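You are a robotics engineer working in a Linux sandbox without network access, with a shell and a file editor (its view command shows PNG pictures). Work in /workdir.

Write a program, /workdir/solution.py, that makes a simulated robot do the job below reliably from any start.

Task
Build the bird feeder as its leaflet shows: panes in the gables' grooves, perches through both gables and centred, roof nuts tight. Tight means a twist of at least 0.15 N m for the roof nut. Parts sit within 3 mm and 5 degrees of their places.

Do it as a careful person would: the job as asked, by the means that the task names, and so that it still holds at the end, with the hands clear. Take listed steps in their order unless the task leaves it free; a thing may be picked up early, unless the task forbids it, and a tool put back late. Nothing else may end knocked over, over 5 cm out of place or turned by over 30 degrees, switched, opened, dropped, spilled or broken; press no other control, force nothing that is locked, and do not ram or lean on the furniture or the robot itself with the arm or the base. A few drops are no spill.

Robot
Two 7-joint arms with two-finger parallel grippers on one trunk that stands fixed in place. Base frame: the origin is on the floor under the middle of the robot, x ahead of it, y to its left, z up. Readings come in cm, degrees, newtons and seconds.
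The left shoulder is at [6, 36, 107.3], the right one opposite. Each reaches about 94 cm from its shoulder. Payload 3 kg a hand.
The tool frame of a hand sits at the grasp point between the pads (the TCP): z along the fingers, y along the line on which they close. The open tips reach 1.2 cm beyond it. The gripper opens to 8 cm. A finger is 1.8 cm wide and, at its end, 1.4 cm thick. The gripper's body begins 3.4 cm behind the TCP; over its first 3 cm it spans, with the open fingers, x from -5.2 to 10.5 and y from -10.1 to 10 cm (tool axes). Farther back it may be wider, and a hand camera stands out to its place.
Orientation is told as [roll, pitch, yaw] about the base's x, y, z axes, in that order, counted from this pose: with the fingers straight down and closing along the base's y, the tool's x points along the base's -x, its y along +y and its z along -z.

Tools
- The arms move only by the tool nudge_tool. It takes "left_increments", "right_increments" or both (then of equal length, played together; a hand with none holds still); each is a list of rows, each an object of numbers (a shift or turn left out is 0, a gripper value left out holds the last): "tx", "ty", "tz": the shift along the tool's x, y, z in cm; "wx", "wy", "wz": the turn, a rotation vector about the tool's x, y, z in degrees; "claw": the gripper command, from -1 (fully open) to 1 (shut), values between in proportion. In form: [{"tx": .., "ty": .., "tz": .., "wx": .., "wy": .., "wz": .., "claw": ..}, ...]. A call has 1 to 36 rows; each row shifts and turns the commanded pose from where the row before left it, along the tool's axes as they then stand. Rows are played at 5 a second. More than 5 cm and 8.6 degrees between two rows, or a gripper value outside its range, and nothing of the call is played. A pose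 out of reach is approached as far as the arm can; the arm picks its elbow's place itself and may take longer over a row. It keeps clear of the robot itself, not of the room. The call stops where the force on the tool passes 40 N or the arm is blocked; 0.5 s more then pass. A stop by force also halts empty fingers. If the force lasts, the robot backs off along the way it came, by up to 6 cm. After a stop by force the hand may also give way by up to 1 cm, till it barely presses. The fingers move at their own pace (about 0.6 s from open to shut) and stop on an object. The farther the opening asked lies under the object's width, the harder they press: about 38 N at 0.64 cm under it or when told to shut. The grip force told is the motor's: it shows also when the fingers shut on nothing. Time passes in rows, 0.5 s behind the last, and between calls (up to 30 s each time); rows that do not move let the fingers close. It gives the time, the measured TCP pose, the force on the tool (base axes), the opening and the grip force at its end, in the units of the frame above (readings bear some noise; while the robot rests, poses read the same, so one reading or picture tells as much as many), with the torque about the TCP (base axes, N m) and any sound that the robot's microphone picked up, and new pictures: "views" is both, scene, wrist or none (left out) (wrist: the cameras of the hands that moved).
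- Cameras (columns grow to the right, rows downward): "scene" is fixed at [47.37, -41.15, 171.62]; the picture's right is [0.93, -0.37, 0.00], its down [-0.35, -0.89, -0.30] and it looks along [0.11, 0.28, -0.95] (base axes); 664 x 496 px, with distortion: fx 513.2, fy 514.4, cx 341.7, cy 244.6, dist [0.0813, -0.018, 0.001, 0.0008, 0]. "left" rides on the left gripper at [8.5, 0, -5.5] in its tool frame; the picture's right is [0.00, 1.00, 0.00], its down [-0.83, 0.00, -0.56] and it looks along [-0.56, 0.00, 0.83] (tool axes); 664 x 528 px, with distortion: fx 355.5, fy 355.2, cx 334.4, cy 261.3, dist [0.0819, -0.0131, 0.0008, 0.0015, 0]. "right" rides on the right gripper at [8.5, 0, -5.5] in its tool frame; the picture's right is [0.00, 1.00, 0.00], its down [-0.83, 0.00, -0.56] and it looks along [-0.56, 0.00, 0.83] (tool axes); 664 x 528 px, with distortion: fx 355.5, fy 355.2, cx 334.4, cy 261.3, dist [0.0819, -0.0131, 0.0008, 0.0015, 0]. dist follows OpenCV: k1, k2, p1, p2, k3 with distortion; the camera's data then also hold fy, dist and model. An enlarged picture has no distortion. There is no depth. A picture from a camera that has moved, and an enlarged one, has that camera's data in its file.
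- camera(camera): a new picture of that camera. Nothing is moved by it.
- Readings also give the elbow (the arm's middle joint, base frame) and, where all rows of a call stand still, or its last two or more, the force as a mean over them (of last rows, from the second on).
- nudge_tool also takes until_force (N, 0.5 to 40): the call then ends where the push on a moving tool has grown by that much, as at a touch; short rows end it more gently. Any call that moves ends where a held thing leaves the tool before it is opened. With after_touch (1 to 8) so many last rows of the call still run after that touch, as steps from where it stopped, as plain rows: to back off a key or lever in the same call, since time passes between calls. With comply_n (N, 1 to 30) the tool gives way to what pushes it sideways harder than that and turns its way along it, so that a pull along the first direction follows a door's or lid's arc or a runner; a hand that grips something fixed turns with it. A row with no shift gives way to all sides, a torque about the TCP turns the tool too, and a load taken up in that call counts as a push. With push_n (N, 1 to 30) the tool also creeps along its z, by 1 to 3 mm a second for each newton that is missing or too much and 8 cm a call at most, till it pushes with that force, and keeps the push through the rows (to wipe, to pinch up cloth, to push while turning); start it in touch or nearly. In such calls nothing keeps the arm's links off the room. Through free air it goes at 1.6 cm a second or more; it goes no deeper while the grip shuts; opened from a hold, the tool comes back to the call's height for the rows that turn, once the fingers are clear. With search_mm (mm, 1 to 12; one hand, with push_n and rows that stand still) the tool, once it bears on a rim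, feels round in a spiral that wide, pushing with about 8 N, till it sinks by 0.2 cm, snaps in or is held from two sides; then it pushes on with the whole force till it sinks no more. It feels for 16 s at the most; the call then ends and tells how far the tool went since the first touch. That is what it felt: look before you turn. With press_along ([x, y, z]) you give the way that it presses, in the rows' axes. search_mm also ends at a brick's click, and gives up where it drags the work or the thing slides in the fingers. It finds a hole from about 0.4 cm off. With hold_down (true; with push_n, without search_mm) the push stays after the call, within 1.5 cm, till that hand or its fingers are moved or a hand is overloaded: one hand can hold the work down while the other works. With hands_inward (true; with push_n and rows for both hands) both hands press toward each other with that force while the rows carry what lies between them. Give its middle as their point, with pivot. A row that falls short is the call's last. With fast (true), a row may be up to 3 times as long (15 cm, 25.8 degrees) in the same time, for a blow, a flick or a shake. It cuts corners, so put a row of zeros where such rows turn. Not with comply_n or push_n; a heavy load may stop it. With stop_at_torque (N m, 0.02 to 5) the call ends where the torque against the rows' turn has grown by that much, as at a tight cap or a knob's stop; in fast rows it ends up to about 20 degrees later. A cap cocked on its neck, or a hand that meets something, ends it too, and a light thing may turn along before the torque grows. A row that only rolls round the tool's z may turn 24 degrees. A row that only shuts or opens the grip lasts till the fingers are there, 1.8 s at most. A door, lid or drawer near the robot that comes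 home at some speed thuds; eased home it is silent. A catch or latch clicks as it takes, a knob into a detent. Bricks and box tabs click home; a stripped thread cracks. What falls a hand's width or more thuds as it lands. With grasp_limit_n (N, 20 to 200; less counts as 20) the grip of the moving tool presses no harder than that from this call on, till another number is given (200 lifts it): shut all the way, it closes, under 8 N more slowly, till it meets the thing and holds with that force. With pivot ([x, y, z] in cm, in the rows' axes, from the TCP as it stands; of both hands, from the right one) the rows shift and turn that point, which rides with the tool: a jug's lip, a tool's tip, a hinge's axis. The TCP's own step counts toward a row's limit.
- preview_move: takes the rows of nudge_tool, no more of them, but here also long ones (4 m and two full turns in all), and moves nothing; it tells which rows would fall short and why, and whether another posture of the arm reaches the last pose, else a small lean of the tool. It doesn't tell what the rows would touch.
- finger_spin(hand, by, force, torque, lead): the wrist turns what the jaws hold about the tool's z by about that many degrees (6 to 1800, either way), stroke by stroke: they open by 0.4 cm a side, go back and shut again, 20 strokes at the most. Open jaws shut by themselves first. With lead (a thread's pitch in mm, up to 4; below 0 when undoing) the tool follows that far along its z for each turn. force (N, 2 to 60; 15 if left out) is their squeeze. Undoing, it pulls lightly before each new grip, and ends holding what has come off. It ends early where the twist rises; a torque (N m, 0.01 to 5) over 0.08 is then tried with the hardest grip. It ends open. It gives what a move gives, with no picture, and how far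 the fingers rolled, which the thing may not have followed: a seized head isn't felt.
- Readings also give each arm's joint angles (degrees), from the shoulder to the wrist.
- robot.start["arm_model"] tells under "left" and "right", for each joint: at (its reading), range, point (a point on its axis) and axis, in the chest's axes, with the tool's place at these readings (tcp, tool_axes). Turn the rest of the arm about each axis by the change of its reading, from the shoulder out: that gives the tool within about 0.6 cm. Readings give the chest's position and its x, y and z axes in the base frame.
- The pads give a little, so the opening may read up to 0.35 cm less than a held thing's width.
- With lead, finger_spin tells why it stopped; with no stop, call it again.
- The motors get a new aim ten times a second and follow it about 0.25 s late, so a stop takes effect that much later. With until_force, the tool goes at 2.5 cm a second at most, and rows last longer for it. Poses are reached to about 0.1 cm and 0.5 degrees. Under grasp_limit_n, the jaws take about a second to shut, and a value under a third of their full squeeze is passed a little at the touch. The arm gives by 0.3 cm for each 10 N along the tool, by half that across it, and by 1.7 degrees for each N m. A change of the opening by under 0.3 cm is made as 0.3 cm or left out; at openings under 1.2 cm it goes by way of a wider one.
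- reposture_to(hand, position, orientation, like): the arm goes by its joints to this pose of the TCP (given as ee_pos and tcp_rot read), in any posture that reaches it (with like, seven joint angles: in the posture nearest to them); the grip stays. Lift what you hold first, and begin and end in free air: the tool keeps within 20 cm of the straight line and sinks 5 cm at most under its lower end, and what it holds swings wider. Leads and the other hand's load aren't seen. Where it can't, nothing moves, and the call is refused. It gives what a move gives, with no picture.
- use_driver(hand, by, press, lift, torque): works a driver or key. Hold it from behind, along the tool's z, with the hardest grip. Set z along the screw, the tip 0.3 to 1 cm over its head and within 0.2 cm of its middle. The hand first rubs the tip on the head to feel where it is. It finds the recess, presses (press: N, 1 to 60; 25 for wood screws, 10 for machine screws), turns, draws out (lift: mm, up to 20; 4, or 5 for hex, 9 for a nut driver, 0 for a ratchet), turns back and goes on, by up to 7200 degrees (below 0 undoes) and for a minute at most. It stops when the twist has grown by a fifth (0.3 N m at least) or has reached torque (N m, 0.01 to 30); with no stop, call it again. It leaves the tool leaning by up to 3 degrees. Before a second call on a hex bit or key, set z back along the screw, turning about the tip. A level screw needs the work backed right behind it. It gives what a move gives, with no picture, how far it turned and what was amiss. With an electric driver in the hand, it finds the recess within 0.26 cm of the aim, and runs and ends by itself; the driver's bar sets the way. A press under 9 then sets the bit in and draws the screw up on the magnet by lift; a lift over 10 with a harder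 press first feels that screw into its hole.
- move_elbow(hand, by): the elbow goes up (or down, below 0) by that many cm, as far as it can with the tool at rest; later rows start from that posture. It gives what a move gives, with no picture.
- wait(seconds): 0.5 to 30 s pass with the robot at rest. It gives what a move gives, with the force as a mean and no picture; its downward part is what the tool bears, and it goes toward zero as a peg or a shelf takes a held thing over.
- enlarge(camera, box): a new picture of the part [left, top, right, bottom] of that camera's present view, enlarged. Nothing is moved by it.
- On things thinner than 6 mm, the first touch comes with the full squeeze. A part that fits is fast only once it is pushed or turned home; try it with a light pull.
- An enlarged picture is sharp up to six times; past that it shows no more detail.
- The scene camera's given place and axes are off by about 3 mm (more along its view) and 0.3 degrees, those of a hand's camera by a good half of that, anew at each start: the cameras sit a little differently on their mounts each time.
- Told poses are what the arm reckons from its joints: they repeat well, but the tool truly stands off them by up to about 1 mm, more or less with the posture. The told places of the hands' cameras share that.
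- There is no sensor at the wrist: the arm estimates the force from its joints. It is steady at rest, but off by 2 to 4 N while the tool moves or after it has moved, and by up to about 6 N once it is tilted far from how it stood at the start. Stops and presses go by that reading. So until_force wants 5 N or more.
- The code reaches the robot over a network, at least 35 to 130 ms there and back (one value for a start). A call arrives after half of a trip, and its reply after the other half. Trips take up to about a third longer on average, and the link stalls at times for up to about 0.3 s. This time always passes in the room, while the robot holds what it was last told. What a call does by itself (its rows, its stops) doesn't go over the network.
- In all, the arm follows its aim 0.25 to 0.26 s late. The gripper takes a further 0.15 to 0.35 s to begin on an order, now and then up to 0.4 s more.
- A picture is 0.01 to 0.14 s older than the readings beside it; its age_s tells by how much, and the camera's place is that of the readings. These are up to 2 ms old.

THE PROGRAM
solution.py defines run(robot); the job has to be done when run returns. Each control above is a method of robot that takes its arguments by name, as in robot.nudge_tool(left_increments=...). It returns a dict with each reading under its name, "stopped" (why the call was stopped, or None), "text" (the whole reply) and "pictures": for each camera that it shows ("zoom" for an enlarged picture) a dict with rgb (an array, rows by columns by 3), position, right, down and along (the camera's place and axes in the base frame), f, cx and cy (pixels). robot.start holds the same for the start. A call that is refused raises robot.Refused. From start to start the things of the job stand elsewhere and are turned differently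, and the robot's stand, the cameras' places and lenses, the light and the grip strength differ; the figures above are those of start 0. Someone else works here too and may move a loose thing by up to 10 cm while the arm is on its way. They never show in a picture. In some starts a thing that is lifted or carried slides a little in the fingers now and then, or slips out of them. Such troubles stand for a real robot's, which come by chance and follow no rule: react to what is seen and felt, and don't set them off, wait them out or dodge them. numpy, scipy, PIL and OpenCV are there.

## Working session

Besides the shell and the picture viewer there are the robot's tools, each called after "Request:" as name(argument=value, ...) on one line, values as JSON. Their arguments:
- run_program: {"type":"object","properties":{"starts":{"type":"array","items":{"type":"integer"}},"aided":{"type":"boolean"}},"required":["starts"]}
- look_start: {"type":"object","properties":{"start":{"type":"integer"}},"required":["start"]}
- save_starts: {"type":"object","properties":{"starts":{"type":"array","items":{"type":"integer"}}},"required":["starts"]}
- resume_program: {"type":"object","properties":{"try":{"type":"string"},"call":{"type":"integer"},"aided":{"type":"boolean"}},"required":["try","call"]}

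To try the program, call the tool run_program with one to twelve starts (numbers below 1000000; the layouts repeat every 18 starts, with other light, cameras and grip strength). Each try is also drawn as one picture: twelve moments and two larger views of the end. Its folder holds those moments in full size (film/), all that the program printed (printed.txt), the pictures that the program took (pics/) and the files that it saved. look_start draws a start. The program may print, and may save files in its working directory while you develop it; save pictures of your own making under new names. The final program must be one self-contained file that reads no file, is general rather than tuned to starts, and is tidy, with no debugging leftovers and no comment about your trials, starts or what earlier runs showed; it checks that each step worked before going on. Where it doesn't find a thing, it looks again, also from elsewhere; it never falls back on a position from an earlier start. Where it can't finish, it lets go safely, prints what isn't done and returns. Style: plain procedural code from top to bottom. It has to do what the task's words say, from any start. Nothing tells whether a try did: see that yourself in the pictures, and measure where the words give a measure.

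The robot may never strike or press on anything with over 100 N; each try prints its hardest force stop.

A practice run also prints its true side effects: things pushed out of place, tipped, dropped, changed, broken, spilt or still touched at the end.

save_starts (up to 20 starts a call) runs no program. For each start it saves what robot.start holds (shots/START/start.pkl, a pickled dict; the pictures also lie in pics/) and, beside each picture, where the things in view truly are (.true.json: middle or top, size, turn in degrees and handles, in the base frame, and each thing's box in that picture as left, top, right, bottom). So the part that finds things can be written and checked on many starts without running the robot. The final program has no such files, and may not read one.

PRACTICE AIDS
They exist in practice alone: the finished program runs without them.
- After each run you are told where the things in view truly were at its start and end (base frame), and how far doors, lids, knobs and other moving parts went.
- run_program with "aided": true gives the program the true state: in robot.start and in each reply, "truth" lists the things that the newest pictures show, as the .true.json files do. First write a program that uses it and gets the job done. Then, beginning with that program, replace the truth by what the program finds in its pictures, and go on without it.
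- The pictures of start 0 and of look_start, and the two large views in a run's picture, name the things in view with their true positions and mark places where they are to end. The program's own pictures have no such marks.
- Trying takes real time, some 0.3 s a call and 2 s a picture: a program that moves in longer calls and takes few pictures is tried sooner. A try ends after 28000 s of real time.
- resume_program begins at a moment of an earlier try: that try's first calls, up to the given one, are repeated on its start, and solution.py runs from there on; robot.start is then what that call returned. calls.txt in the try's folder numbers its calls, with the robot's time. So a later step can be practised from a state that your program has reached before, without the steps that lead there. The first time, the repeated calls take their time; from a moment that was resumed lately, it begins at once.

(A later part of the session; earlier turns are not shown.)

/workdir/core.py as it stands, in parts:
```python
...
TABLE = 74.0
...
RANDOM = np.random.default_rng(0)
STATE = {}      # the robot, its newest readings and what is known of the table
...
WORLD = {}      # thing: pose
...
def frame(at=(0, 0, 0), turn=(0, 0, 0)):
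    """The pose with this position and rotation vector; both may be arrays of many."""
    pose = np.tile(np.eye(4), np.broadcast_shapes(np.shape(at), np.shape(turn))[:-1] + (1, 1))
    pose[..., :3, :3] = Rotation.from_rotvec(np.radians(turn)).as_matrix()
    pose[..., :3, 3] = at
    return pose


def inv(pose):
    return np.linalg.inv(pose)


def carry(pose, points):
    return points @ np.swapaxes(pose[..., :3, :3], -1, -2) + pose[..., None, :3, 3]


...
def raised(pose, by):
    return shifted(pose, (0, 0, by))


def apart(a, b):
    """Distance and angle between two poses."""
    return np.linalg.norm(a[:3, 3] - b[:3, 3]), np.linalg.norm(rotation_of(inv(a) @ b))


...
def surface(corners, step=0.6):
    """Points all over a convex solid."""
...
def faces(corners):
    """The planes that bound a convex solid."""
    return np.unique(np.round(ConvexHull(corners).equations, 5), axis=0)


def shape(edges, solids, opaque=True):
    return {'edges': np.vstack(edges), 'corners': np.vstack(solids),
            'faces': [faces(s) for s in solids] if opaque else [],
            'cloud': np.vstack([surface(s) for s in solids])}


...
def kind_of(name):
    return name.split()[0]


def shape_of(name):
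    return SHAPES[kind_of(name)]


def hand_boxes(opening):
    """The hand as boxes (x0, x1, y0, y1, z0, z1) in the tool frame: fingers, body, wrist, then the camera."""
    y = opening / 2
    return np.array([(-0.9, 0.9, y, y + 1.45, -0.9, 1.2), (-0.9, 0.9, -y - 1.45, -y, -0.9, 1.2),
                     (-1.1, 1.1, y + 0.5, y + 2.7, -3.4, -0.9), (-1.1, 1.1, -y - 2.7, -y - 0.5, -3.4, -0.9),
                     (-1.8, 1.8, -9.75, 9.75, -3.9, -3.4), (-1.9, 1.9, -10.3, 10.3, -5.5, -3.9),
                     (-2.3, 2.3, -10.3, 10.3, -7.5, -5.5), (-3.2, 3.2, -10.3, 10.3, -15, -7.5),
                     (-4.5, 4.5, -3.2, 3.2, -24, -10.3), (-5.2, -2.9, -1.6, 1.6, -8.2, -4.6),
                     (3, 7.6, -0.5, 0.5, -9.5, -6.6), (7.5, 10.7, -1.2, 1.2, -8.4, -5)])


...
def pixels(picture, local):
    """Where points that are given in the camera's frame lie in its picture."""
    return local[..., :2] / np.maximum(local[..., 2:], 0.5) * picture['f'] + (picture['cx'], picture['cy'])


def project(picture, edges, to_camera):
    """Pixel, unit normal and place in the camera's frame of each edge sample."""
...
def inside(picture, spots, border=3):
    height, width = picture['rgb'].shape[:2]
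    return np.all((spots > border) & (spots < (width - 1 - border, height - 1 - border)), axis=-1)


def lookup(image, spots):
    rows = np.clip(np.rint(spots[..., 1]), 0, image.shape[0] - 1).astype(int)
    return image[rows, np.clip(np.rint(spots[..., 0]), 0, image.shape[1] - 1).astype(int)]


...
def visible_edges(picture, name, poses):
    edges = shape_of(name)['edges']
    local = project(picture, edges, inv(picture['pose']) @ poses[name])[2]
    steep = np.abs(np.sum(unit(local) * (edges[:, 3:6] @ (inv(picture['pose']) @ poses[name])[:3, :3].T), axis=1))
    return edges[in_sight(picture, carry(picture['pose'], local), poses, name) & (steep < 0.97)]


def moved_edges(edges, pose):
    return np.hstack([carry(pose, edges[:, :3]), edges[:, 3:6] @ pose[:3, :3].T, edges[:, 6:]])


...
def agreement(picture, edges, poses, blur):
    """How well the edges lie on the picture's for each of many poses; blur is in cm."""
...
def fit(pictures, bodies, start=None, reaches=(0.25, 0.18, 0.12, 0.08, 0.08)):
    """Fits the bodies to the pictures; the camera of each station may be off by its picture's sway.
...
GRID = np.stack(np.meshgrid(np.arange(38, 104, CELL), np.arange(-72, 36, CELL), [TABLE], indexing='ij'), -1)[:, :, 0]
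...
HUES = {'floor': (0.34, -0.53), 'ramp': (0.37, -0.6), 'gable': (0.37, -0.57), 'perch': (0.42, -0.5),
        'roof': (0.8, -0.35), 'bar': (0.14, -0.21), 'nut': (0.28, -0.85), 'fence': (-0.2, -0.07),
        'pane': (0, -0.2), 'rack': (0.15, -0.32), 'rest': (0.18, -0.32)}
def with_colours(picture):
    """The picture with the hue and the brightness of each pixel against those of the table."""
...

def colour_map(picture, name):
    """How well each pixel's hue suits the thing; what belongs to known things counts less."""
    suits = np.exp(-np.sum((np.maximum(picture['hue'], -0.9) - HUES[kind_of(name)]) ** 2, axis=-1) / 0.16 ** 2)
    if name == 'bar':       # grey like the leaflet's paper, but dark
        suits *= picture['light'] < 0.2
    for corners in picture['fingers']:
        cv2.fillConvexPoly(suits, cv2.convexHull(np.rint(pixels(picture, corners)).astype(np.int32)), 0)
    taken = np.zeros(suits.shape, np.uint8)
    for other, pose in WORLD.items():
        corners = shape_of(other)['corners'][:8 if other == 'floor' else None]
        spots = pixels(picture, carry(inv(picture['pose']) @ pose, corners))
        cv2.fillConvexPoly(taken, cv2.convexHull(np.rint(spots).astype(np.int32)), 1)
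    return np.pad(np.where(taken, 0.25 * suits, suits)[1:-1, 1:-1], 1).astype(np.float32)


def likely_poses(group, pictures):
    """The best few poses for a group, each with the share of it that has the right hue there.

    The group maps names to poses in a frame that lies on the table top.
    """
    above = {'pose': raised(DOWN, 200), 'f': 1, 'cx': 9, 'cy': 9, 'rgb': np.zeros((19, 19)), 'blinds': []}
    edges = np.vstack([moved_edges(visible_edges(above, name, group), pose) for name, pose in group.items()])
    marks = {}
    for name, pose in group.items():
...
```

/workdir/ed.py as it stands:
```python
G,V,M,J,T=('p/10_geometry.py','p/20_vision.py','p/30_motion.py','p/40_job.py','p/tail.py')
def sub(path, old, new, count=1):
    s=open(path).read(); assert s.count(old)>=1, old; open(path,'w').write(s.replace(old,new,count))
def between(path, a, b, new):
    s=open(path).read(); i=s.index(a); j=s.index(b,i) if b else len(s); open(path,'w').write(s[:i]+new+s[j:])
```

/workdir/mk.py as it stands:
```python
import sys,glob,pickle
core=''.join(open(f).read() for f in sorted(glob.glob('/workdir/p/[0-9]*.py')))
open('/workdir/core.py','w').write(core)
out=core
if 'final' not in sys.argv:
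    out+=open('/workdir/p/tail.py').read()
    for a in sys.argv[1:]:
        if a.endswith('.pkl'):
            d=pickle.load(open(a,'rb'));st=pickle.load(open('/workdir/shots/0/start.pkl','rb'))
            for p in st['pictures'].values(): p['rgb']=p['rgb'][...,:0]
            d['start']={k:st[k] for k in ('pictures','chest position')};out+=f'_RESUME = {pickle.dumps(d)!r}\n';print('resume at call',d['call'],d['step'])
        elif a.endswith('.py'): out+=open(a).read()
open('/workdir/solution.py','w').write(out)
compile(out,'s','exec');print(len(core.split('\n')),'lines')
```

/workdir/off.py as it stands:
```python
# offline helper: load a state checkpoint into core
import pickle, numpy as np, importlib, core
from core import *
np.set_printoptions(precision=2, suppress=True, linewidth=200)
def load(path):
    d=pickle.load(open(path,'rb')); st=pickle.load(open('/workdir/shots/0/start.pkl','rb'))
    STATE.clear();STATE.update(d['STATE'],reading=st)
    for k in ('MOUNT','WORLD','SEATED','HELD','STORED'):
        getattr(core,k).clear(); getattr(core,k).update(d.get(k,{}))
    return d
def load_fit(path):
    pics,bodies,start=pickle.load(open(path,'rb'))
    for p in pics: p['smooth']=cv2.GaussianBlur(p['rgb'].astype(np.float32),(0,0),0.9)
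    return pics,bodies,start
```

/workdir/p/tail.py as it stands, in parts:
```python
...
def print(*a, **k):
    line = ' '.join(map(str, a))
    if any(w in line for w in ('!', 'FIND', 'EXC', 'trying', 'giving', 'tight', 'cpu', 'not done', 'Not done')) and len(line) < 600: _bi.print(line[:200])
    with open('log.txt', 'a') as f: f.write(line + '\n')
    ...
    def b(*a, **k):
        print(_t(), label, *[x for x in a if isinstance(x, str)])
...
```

View /tmp/a.png

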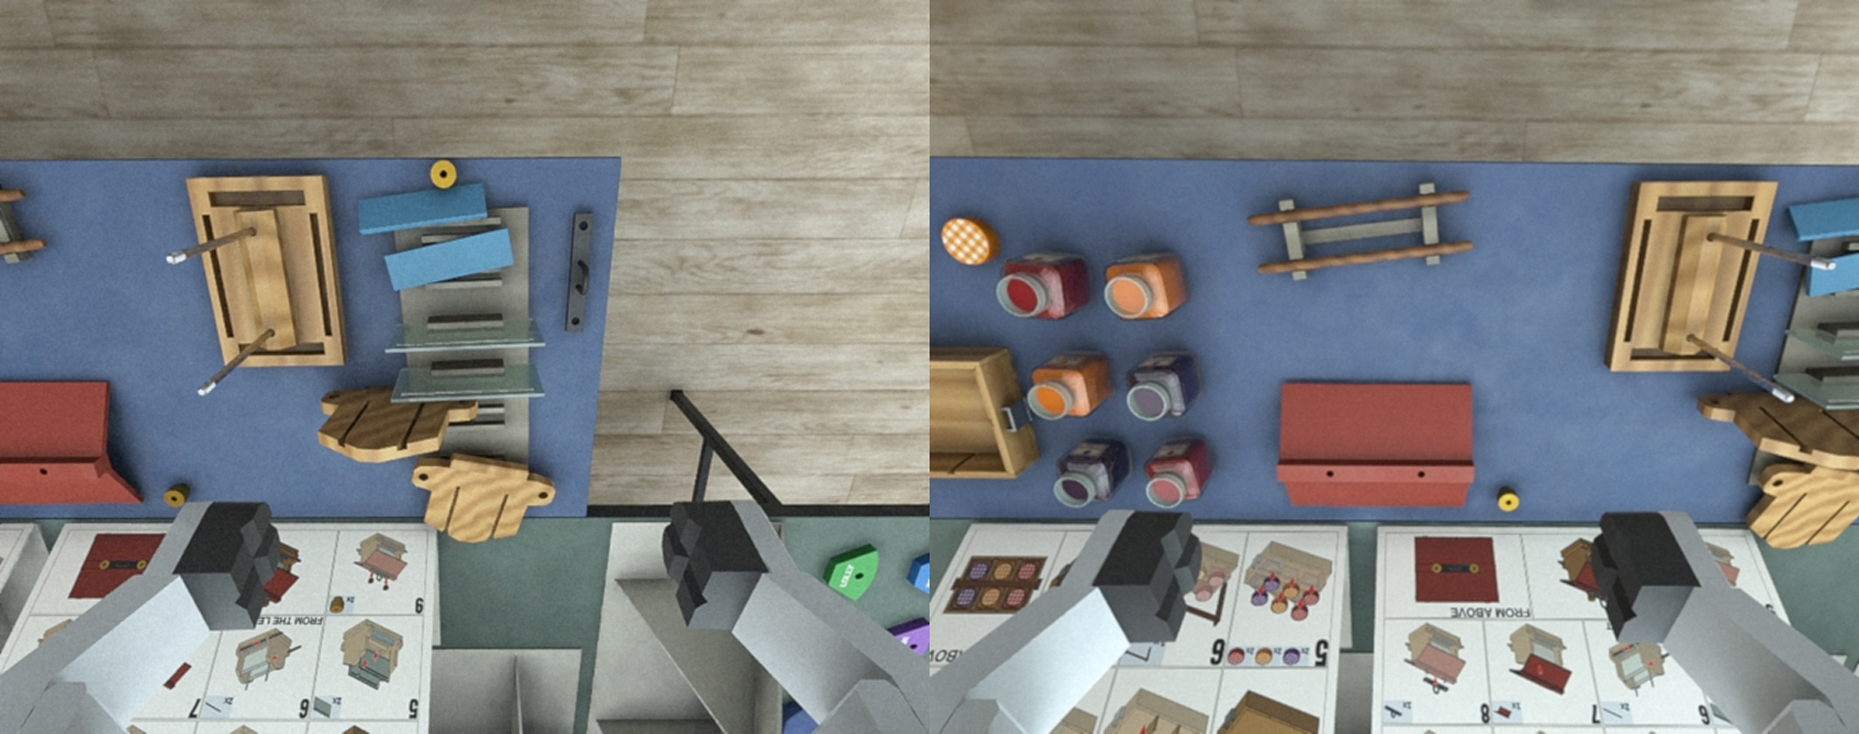

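Request:
resume_program(try="024_start71", call=212, aided=true)

```text
start 71: the program ran to its end; ended at 818 s after 141 calls; force stops 0; side effects: bf perch0 on the floor; picture: runs/029_start71/film.png
truly, at the start (base frame, cm): feeder floor middle [72.4, -19.8, 82.3], turned -1.0 degrees; gable middle [77.6, 7.9, 80.6], turned 2.0 degrees; seed fence middle [58.9, 7.1, 76.2], turned -88.0 degrees; window pane middle [67.6, 7.5, 78.1], turned -88.0 degrees; perch middle [56.8, -39.5, 75.6], turned -83.0 degrees; gable middle [83.6, 8.1, 80.6], turned 2.0 degrees; seed fence middle [63.1, 7.3, 76.2], turned -88.0 degrees; window pane middle [72.2, 7.6, 78.1], turned -88.0 degrees; perch middle [61.0, -39.0, 75.6], turned -83.0 degrees; seed ramp middle [67.7, -36.6, 75.0], turned -91.0 degrees; roof middle [81.1, -38.0, 76.6], turned -90.0 degrees; hanger bar middle [68.9, -5.3, 76.0], turned 15.0 degrees; roof nut middle [86.9, -24.0, 74.9], turned -179.0 degrees; roof nut middle [54.3, 5.7, 74.9], turned 1.0 degrees; dowel rest middle [58.9, -39.2, 74.8], turned -83.0 degrees; board rack middle [71.3, 7.6, 75.5], turned -88.0 degrees
truly, at the end (base frame, cm): feeder floor middle [63.0, -10.0, 82.3], turned 1.0 degrees; gable middle [69.8, -10.0, 80.8], turned 1.0 degrees; seed fence middle [62.9, -5.4, 76.4], turned 1.0 degrees; window pane middle [65.1, 0.3, 74.6], turned 4.0 degrees; perch middle [76.7, -3.2, 0.5], turned 173.0 degrees; gable middle [56.2, -10.2, 80.8], turned -180.0 degrees; seed fence middle [63.0, -14.6, 76.4], turned 1.0 degrees; window pane middle [61.4, 1.5, 75.8], turned 25.0 degrees; perch middle [61.0, -38.8, 75.6], turned -83.0 degrees; seed ramp middle [63.0, -10.0, 77.0], turned 2.0 degrees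; roof middle [77.2, -31.1, 76.6], turned -113.0 degrees; hanger bar middle [62.9, 18.0, 76.0], turned 0.0 degrees; roof nut middle [64.4, -19.0, 74.9], turned 178.0 degrees; roof nut middle [68.8, -23.1, 74.9], turned 22.0 degrees; dowel rest middle [58.9, -39.2, 74.8], turned -83.0 degrees; feeder leaflet middle [100.9, -17.0, 87.3], turned -90.0 degrees
[585s c229] ! DROP pane 1 row 13 of 26 at [64.5, -2.33, 94.65]
[586s c230]   ! off goal left [62.94 -7.37 93.58] [ 0. -0.  0.] 1.0 by [ 5.38 30.15] joints [32. 34.  2. 89. -1. 58.  4.] pred [ 63. -37.  38.]
[617s c247] ! DROP pane 2 row 16 of 26 at [63.96, -5.84, 94.58]
[618s c248]   ! off goal left [62.94 -7.37 93.58] [ 0. -0.  0.] 1.0 by [2.09 8.85] joints [39. 36. -3. 84.  2. 59. 26.] pred [ 63. -37.  38.]
[647s c264]   ! None ['heard: thud'] ([56.15, -26.45, 92.02], 1.98, 'perch 1')
[648s c265] ! DROP perch 1 row 8 of 34 at [56.16, -26.42, 92.05]
[649s c266]   ! off goal right [36.52 -3.81 77.73] [-4. -0. -0.] -179.0 by [33.2  70.32] joints [ -4.   7.  15. 135.  -4.  38. -97.] pred [  38.   46. -126.]
[684s c283]   ! None ['heard: thud'] ([36.68, -4.1, 88.55], 1.98, 'perch 2')
[685s c284] ! DROP perch 2 row 18 of 30 at [36.69, -4.14, 88.54]
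[686s c285]   ! off goal right [36.52 -3.81 77.73] [-4. -0. -0.] -179.0 by [10.81  1.08] joints [   1.    4.   45.  146.  -10.   34. -125.] pred [  38.   46. -126.]
[726s c304]   ! None ['heard: thud'] ([74.92, -28.52, 97.3], 2.96, 'roof')
[727s c305] ! DROP roof row 11 of 29 at [74.93, -28.48, 97.31]
[728s c306]   ! off goal right [62.96 -9.97 93.9 ] [ 0. -0.  0.] 1.0 by [22.31 59.26] joints [ -0.  31.   8.  90.  -4.  60. -51.] pred [54. 25. 24.]
[762s c322]   ! None ['heard: thud'] ([62.97, 17.97, 93.41], 2.7, 'bar')
[762s c323] ! DROP bar row 5 of 43 at [62.97, 17.97, 93.39]
[764s c324]   ! off goal left [62.95 -9.97 93.15] [ 0. -0.  0.] 1.0 by [ 27.95 178.96] joints [   4.   18.   14.  116.   -6.   46. -159.] pred [ 65. -39.  40.]
[798s c341]   ! None ['heard: thud'] ([65.32, -16.16, 93.97], 3.27, 'nut 1')
[799s c342] ! DROP nut 1 row 11 of 23 at [65.31, -16.16, 93.99]
[800s c343]   ! off goal right [67.35 -9.93 93.68] [ 0. -0.  0.] 56.0 by [ 6.56 24.55] joints [  1.  23.  19. 110.  -9.  49.  -6.] pred [ 58.  23. -33.]
! the nut is not where it was
Not done []
cpu 4 end [818s c353]
```

```bash
cd /workdir && cat > t11.py <<'E'
import sys,pickle,cv2,numpy as np,glob
rows=[]
for f in sys.argv[1:]:
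    d=pickle.load(open(f,'rb'))
    im=np.hstack([p['rgb'][90:410,:,::-1] for p in d['after']]); cv2.putText(im,d['name'],(5,20),0,.7,(0,0,255),2); rows.append(im)
cv2.imwrite('/tmp/a.png',np.vstack(rows))
E
python t11.py runs/029_start71/drop_{pane1,pane2,perch1,nut1}.pkl; cat lay.py
```

```text
import json,numpy as np,cv2,pickle
def things(s):
    out=[]
    for c in ('scene','left','right'):
        for t in json.load(open(f'/workdir/shots/{s}/pics/000_{c}.true.json'))['things']:
            if not any(o['name']==t['name'] and np.allclose(o['centre'],t['centre'],atol=.2) for o in out): out.append(t)
    return out
if __name__=='__main__':
    ims=[]
    col={'feeder floor':(80,170,220),'gable':(40,110,170),'seed fence':(220,140,60),'window pane':(160,220,160),'perch':(60,60,220),'seed ramp':(80,200,240),'roof':(60,60,170),'hanger bar':(0,0,0),'roof nut':(0,200,255),'board rack':(150,150,150),'dowel rest':(150,150,150)}
    for s in range(18):
        im=np.full((300,480,3),255,np.uint8)
        px=lambda P:np.stack([(25-P[...,1])*5.5,(96-P[...,0])*5.5],-1)
        for x in range(50,100,10): cv2.line(im,(0,int((96-x)*5.5)),(480,int((96-x)*5.5)),(230,230,230)); cv2.putText(im,str(x),(0,int((96-x)*5.5)),0,.35,(0,0,0))
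        for y in range(-60,30,10): cv2.line(im,(int((25-y)*5.5),0),(int((25-y)*5.5),300),(230,230,230)); cv2.putText(im,str(y),(int((25-y)*5.5),295),0,.35,(0,0,0))
        T=things(s)
        for t in T:
            a=np.radians(t['yaw']);R=np.array([[np.cos(a),-np.sin(a)],[np.sin(a),np.cos(a)]]);h=np.array(t['size'][:2])/2
            P=(np.array([[1,1],[1,-1],[-1,-1],[-1,1]])*h)@R.T+t['centre'][:2]
            cv2.polylines(im,[px(P).round().astype(np.int32)],True,col.get(t['name'],(255,0,255)),2)
        cv2.putText(im,f'{s} n={len(T)}',(400,20),0,.5,(0,0,0));cv2.rectangle(im,(0,0),(479,299),(0,0,0))
        ims.append(im)
    cv2.imwrite('pics/lay.png',np.vstack([np.hstack(ims[i:i+4]+[ims[0]*0]*(4-len(ims[i:i+4]))) for i in range(0,18,4)]))
```

View /tmp/a.png

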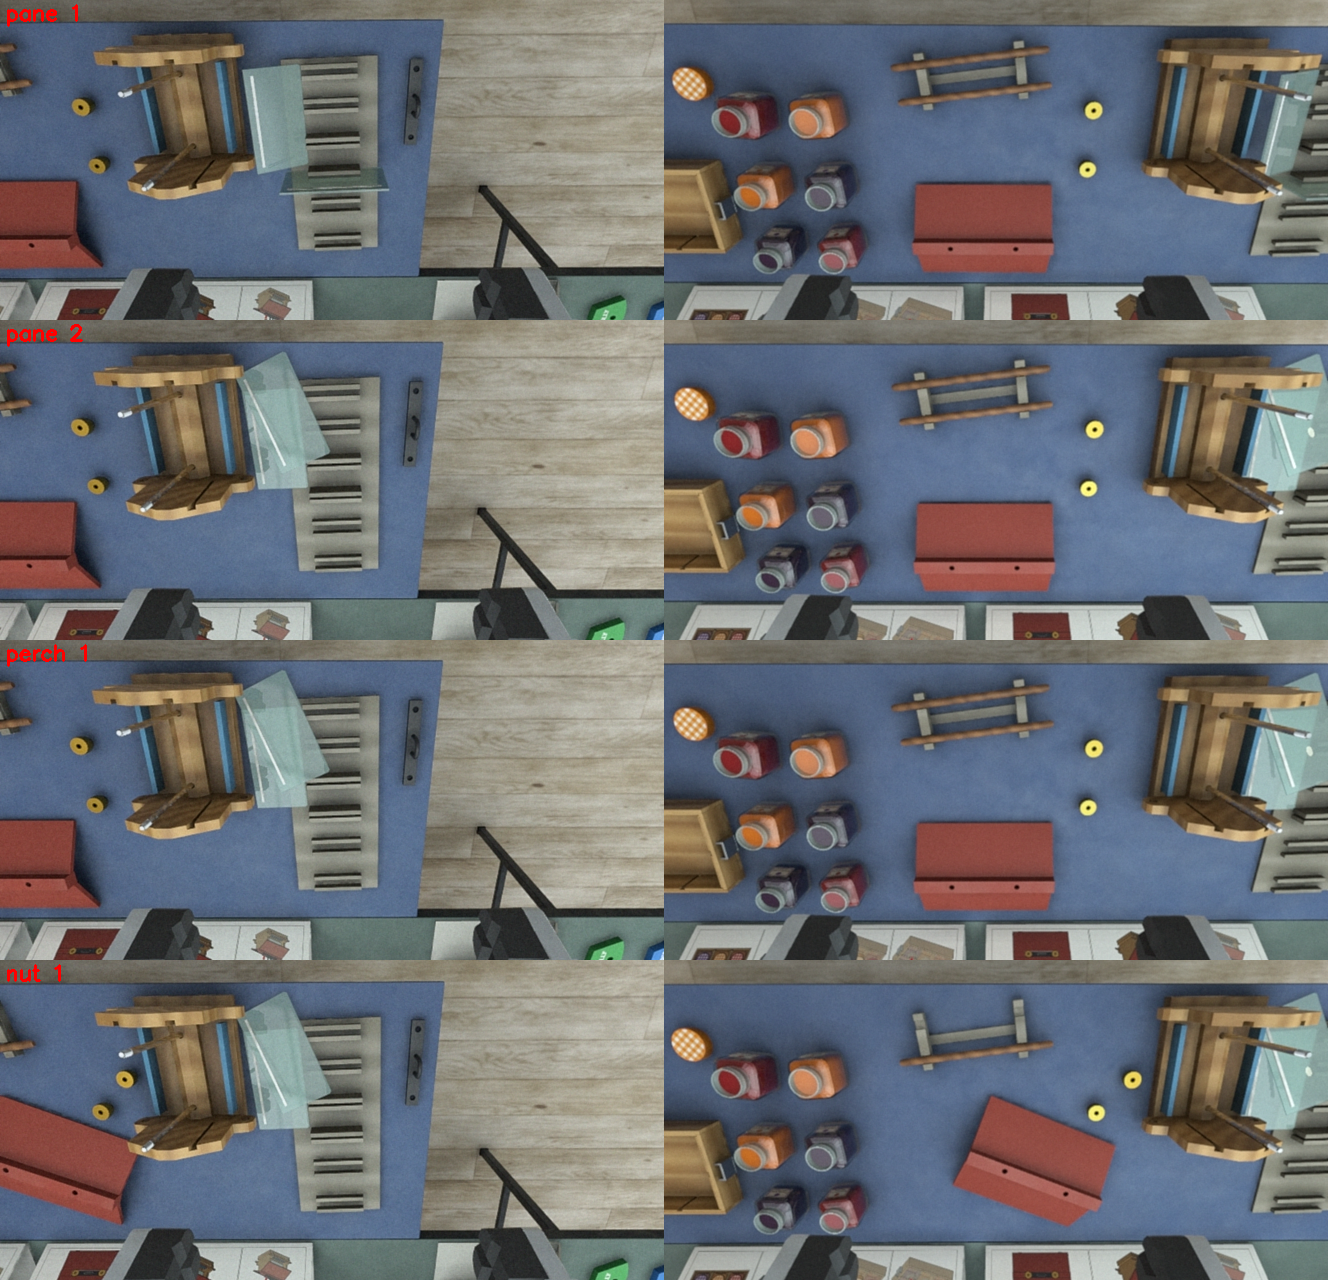

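```bash
cd /workdir && cat >> off.py <<'E'
def load_drop(path):
    d=load(path)
    for k in ('before','after'):
        for p in d[k]: p['smooth']=cv2.GaussianBlur(p['rgb'].astype(np.float32),(0,0),0.9)
        d[k]=[with_colours(p) for p in d[k]]
    return d
E
cat > t12.py <<'E'
import sys
from off import *
def changes(picture, before):
    square = np.array([(x, y, TABLE) for x in (55, 85) for y in (-40, 10)])
    warp = cv2.getPerspectiveTransform(*(np.float32(pixels(p, carry(inv(p['pose']), square))) for p in (before, picture)))
    old, new = (np.dstack([p['hue'], 0.4 * p['light']]).astype(np.float32) for p in (before, picture))
    old = cv2.warpPerspective(old, warp, old.shape[1::-1], borderMode=cv2.BORDER_REPLICATE)
    return np.clip(cv2.erode(np.linalg.norm(new - old, axis=2), np.ones((2, 2))) / 0.1 - 0.5, 0, 1)
ims=[]
for f in sys.argv[1:]:
    d=load_drop(f)
    print(f,[np.round(apart(a['pose'],b['pose']),2) for a,b in zip(d['after'],d['before'])])
    ims.append(np.hstack([np.uint8(255*changes(a,b))[90:410] for a,b in zip(d['after'],d['before'])]))
ims=[cv2.resize(i,None,fx=.6,fy=.6,interpolation=cv2.INTER_AREA) for i in ims]
cv2.imwrite('/tmp/a.png',np.vstack([np.hstack(ims[i:i+2]) for i in range(0,len(ims)-1,2)]))
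E
python t12.py runs/028_start71/drop_*.pkl runs/029_start71/drop_{pane1,pane2,roof,nut1}.pkl
```

```text
runs/028_start71/drop_fence1.pkl [array([0.19, 0.38]), array([0.14, 0.17])]
runs/028_start71/drop_fence2.pkl [array([0.19, 0.45]), array([0.14, 0.16])]
runs/028_start71/drop_gable1.pkl [array([0.11, 0.53]), array([0.13, 0.15])]
runs/028_start71/drop_gable2.pkl [array([0.19, 0.46]), array([0.13, 0.42])]
runs/029_start71/drop_pane1.pkl [array([0.2 , 0.52]), array([0.2 , 0.24])]
runs/029_start71/drop_pane2.pkl [array([0.1 , 0.41]), array([0.11, 0.33])]
runs/029_start71/drop_roof.pkl [array([0.12, 0.22]), array([0.3 , 0.72])]
runs/029_start71/drop_nut1.pkl [array([0.07, 0.15]), array([0.15, 0.55])]
```

View /tmp/a.png

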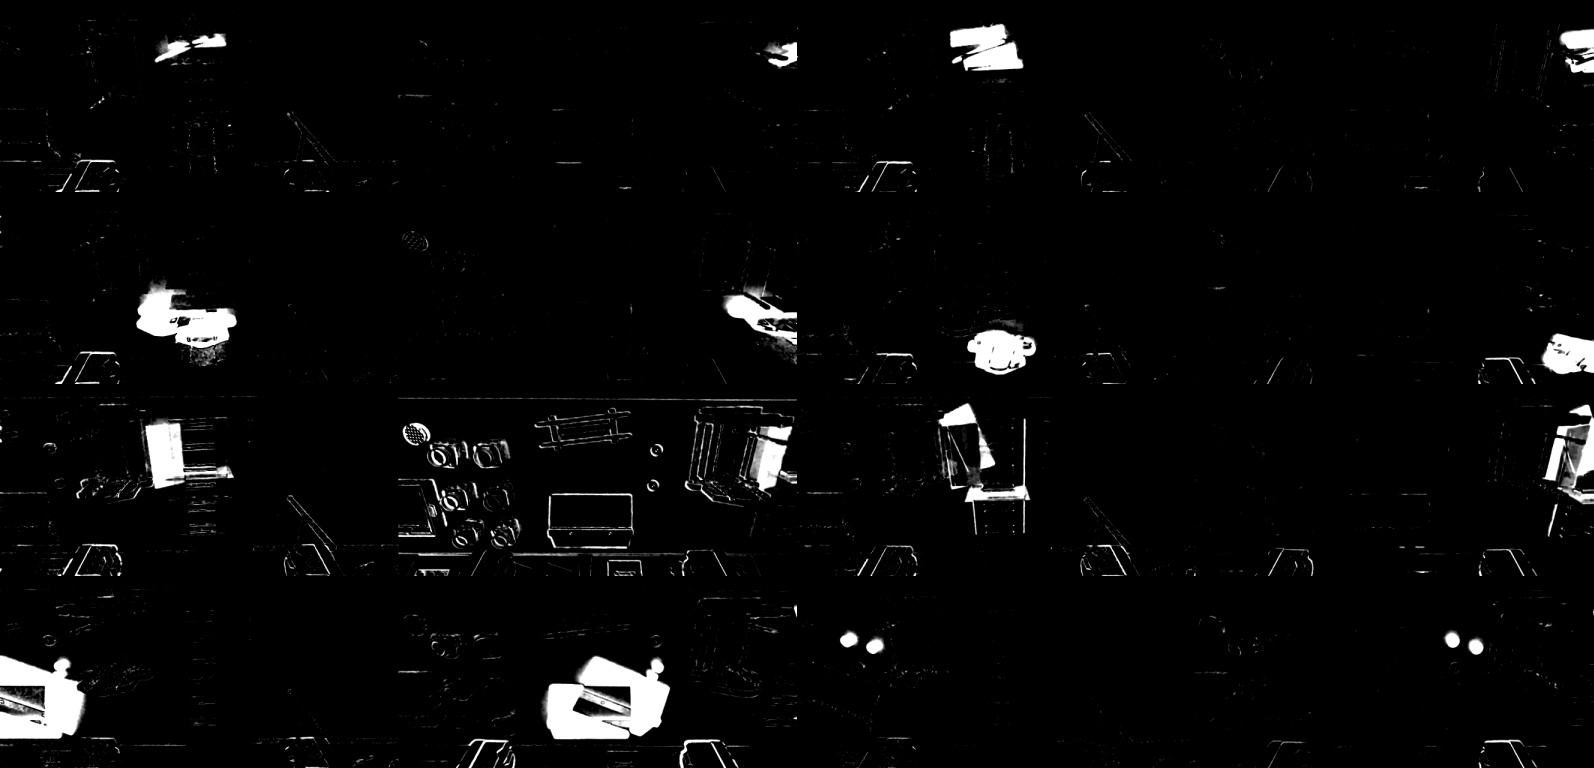

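```bash
cd /workdir && cat > e.py <<'E'
from ed import *
sub(G,"""    return {'edges': np.vstack(edges), 'corners': np.vstack(solids),
            'faces': [faces(s) for s in solids] if opaque else [],
            'cloud': np.vstack([surface(s) for s in solids])}
""","""    corners = np.vstack(solids)
    return {'edges': np.vstack(edges), 'corners': corners, 'middle': (corners.min(axis=0) + corners.max(axis=0)) / 2,
            'faces': [faces(s) for s in solids] if opaque else [], 'hull': faces(corners),
            'cloud': np.vstack([surface(s) for s in solids])}
""")
sub(G,"""def hand_boxes(opening):""","""def middle_of(name, pose):
    \"\"\"A level frame at the middle of a thing.\"\"\"
    return frame(carry(pose, shape_of(name)['middle'][None])[..., 0, :])


def lowest(name, pose):
    return carry(pose, shape_of(name)['corners'])[..., 2].min(axis=-1) - TABLE


def at_rest(name, pose):
    \"\"\"The pose with a round part turned to keep its y level, and laid on the table exactly if it nearly lies there.\"\"\"
    axis = {'perch': 0, 'nut': 2}.get(kind_of(name))
    if axis is not None and abs(pose[2, axis]) < 0.97:
        spin = np.arctan2(-pose[2, 1], pose[2, 2]) if axis == 0 else np.arctan2(pose[2, 1], pose[2, 0])
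        pose = pose @ frame(turn=np.degrees(spin) * np.eye(3)[axis])
    down = min(shape_of(name)['hull'][:, :3] @ pose[:3, :3].T, key=lambda normal: normal[2])
    pivot = middle_of(name, pose)
    level = pivot @ frame(turn=np.degrees(np.cross(down, (0, 0, -1)))) @ inv(pivot) @ pose
    near = apart(pose, level)[1] < (8 if kind_of(name) == 'nut' else 1.8) and abs(lowest(name, level)) < 0.25
    return raised(level, -lowest(name, level)) if near else pose


def hand_boxes(opening):""")
s=open(V).read()
s+='''

def changes(picture, before):
    """How much each pixel differs from an earlier picture that was taken from the same place."""
    square = np.array([(x, y, TABLE) for x in (55, 85) for y in (-40, 10)])
    warp = cv2.getPerspectiveTransform(*(np.float32(pixels(p, carry(inv(p['pose']), square))) for p in (before, picture)))
    old, new = (np.dstack([p['hue'], 0.4 * p['light']]).astype(np.float32) for p in (before, picture))
    old = cv2.warpPerspective(old, warp, old.shape[1::-1], borderMode=cv2.BORDER_REPLICATE)
    difference = cv2.morphologyEx(np.linalg.norm(new - old, axis=2), cv2.MORPH_OPEN, np.ones((4, 4)))
    return np.clip(difference / 0.1 - 0.5, 0, 1)


def tumbled_poses(name, pictures, places):
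    """The best few poses for a part that may lie any way up with its middle near one of the places.

    Many random poses are tried; the better ones are improved side by side in ever smaller steps.
    """
    shape = shape_of(name)
    marks = 0.85 * (shape['cloud'][RANDOM.integers(len(shape['cloud']), size=40)] - shape['middle'])
    edges = moved_edges(shape['edges'], frame(-shape['middle']))
    edges = edges[::len(edges) // 90 + 1]
    maps = [colour_map(picture, name) for picture in pictures]
    size = np.ptp(shape['corners'], axis=0).max()

    def merit(poses, blur):
        total = 0
        for picture, suits in zip(pictures, maps):
            local = carry(inv(picture['pose']) @ poses, marks)
            spots = pixels(picture, local)
            spread = (spots - spots.mean(axis=1, keepdims=True)) * local[..., 2:].mean(axis=1, keepdims=True) / picture['f']
            area = np.abs(np.linalg.det(np.swapaxes(spread, 1, 2) @ spread)) ** 0.2
            total += area * (0.15 + lookup(suits, spots).mean(axis=1)) * (0.05 + agreement(picture, edges, poses, blur))
        return total

    def lifted(poses):
        poses[:, 2, 3] -= np.minimum(lowest(name, poses @ frame(-shape['middle'])), 0)
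        return poses

    poses = frame(places[RANDOM.integers(len(places), size=6000)], Rotation.random(6000, RANDOM).as_rotvec(degrees=True))
    score = merit(lifted(poses), 0.05 * size)
    for keep, width in ((100, 1), (70, 0.7), (50, 0.5), (35, 0.35), (25, 0.25), (16, 0.15), (12, 0.1), (8, 0.05)):
        poses = poses[np.argsort(-score)[:keep]]
        steps = RANDOM.normal(size=(keep, 3000 // keep, 6)) * width * RANDOM.uniform(0.3, 1, (keep, 3000 // keep, 1))
        steps[:, 0] = 0
        steps = steps.reshape(-1, 6)
        trials = lifted(np.repeat(poses, 3000 // keep, axis=0) @ frame(steps[:, :3] * (0.3 + size / 10), steps[:, 3:] * 22))
        scores = merit(trials, 0.04 + 0.04 * size * width).reshape(keep, -1)
        poses, score = trials.reshape(keep, -1, 4, 4)[np.arange(keep), scores.argmax(axis=1)], scores.max(axis=1)
    return poses[np.argsort(-score)[:4]] @ frame(-shape['middle'])
'''
open(V,'w').write(s)
between(V,"def colour_map(","def likely_poses(",'''def colour_map(picture, name):
    """How well each pixel's hue suits the thing; what belongs to known things, or has not changed, counts less."""
    suits = np.exp(-np.sum((np.maximum(picture['hue'], -0.9) - HUES[kind_of(name)]) ** 2, axis=-1) / 0.16 ** 2)
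    if name == 'bar':       # grey like the leaflet's paper, but dark
        suits *= picture['light'] < 0.2
    taken = np.zeros(suits.shape, np.uint8)
    for other, pose in WORLD.items():
        corners = shape_of(other)['corners'][:8 if other == 'floor' else None]
        spots = pixels(picture, carry(inv(picture['pose']) @ pose, corners))
        if np.linalg.norm(np.subtract(HUES[kind_of(other)], HUES[kind_of(name)])) < 0.3:
            cv2.fillConvexPoly(taken, cv2.convexHull(np.rint(spots).astype(np.int32)), 1)
    changed = picture.get('changed', 0)
    suits = np.maximum(suits * np.where(taken, 0.25, 1), changed * (0.3 + 0.7 * suits))
    for corners in picture['fingers']:
        cv2.fillConvexPoly(suits, cv2.convexHull(np.rint(pixels(picture, corners)).astype(np.int32)), 0)
    return np.pad(suits[1:-1, 1:-1], 1).astype(np.float32)


''')
E
python e.py && python mk.py && cat > t12.py <<'E'
import sys,time
from off import *
def draw(p,name,pose,col=(0,255,0)):
    im=np.ascontiguousarray(p['rgb'][...,::-1]); im=cv2.resize(im,None,fx=2,fy=2,interpolation=cv2.INTER_CUBIC)
    e=visible_edges(p,name,{name:pose}); u=project(p,e,inv(p['pose'])@pose)[0]*2+.5
    for q in u: cv2.circle(im,tuple(int(round(v)) for v in q),1,col,-1)
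    c=np.clip(pixels(p,carry(inv(p['pose'])@pose,shape_of(name)['middle'][None]))[0]*2,150,np.array(im.shape[1::-1])-150).astype(int)
    return im[c[1]-150:c[1]+150,c[0]-150:c[0]+150]
def hot(name,pics):
    pts=np.vstack([GRID[::2,::2][STATE['top'][::2,::2]]+(0,0,z) for z in (0.5,2,4,7)])
    size=np.sort(np.ptp(shape_of(name)['corners'],axis=0))[1]
    v=0
    for p in pics:
        sp=pixels(p,carry(inv(p['pose']),pts))
        v=v+lookup(cv2.GaussianBlur(colour_map(p,name)*p['changed'].astype(np.float32),(0,0),1+size*1.5),sp)*inside(p,sp)
    return pts[v>0.5*v.max()]
if __name__=='__main__':
  ims=[]
  for f in sys.argv[1:]:
    d=load_drop(f);name=d['name'];t=time.time()
    pics=[dict(a,changed=changes(a,b)) for a,b in zip(d['after'],d['before'])]
    pl=hot(name,pics)
    c=tumbled_poses(name,pics,pl);t1=time.time()-t
    res=[]
    for pose in c:
        poses,found,_=fit(pics,[([name],middle_of(name,pose),(.3,.3,.3,3,3,3))],{**WORLD,name:pose}); res.append((found[name],poses[name]))
    print(f,len(pl),f'{t1:.1f}s',[(round(float(q),2),middle_of(name,P)[:3,3]) for q,P in res], [(x['centre'],x['tilt']) for x in d['truth'] if kind_of(name) in x['name']])
    q,P=max(res,key=lambda r:r[0])
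    ims.append(np.hstack([draw(p,name,P) for p in pics]))
  ims+=[ims[0]*0]*(-len(ims)%3)
  cv2.imwrite('/tmp/a.png',np.vstack([np.hstack(ims[i:i+3]) for i in range(0,len(ims),3)]))
E
python t12.py runs/028_start71/drop_*.pkl runs/029_start71/drop_{pane1,pane2,roof,nut1,bar}.pkl
```

```text
1518 lines
runs/028_start71/drop_fence1.pkl 34 2.1s [(0.78, array([59.99,  3.86, 76.88])), (0.9, array([59.95,  3.74, 76.97])), (0.89, array([59.96,  3.75, 76.97])), (0.87, array([59.93,  3.65, 77.84]))] [([59.7, 4.0, 77.2], 0), ([63.1, 7.3, 76.2], 0)]
runs/028_start71/drop_fence2.pkl 139 1.8s [(0.91, array([61.39,  6.08, 76.26])), (0.91, array([61.54,  6.09, 75.55])), (0.86, array([61.57,  6.03, 75.67])), (0.91, array([61.49,  6.11, 75.78]))] [([57.2, 3.8, 75.3], 130), ([61.4, 6.1, 75.9], 90)]
runs/028_start71/drop_gable1.pkl 480 1.9s [(0.88, array([74.97,  0.54, 80.49])), (0.88, array([74.99,  0.54, 80.47])), (0.88, array([74.97,  0.53, 80.51])), (0.88, array([74.97,  0.53, 80.49]))] [([74.9, 0.6, 80.5], 8), ([83.6, 8.1, 80.6], 0)]
runs/028_start71/drop_gable2.pkl 352 2.3s [(0.87, array([87.67,  8.51, 75.7 ])), (0.87, array([87.71,  8.5 , 75.65])), (0.87, array([87.7 ,  8.51, 75.66])), (0.87, array([87.76,  8.52, 75.57]))] [([74.9, 0.6, 80.5], 8), ([87.5, 8.6, 75.7], 100)]
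runs/029_start71/drop_pane1.pkl 264 1.9s [(0.88, array([64.76,  0.55, 76.1 ])), (0.83, array([64.74,  0.52, 76.2 ])), (0.87, array([64.75,  0.54, 76.12])), (0.81, array([64.72,  0.48, 76.33]))] [([64.8, 0.6, 76.1], 66), ([72.1, 7.7, 78.1], 0)]
runs/029_start71/drop_pane2.pkl 136 2.0s [(0.86, array([65.1 ,  0.11, 74.65])), (0.57, array([64.88, -0.76, 75.24])), (0.79, array([61.4 ,  1.35, 75.95])), (0.36, array([63.41, -1.3 , 76.45]))] [([65.1, 0.3, 74.6], 97), ([61.4, 1.5, 75.8], 94)]
runs/029_start71/drop_roof.pkl 949 2.7s [(0.93, array([ 77.3, -31.2,  76.7])), (0.93, array([ 77.3 , -31.19,  76.7 ])), (0.93, array([ 77.26, -31.21,  76.75])), (0.93, array([ 77.27, -31.21,  76.74]))] [([77.2, -31.1, 76.6], 0), ([63.0, -24.1, 74.9], 0), ([68.8, -23.1, 74.9], 0)]
runs/029_start71/drop_nut1.pkl 14 1.7s [(0.87, array([ 64.47, -18.96,  75.03])), (0.88, array([ 64.45, -18.96,  75.03])), (0.88, array([ 64.45, -18.96,  75.03])), (0.88, array([ 64.46, -18.95,  75.01]))] [([64.4, -19.0, 74.9], 0), ([68.8, -23.1, 74.9], 0)]
runs/029_start71/drop_bar.pkl 4 1.9s [(0.61, array([ 54.18, -27.39,  76.31])), (0.67, array([ 54.2 , -25.76,  79.95])), (0.68, array([ 54.18, -31.52,  75.3 ])), (0.69, array([ 54.19, -31.67,  75.55]))] [([62.9, 18.0, 76.0], 0)]
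```

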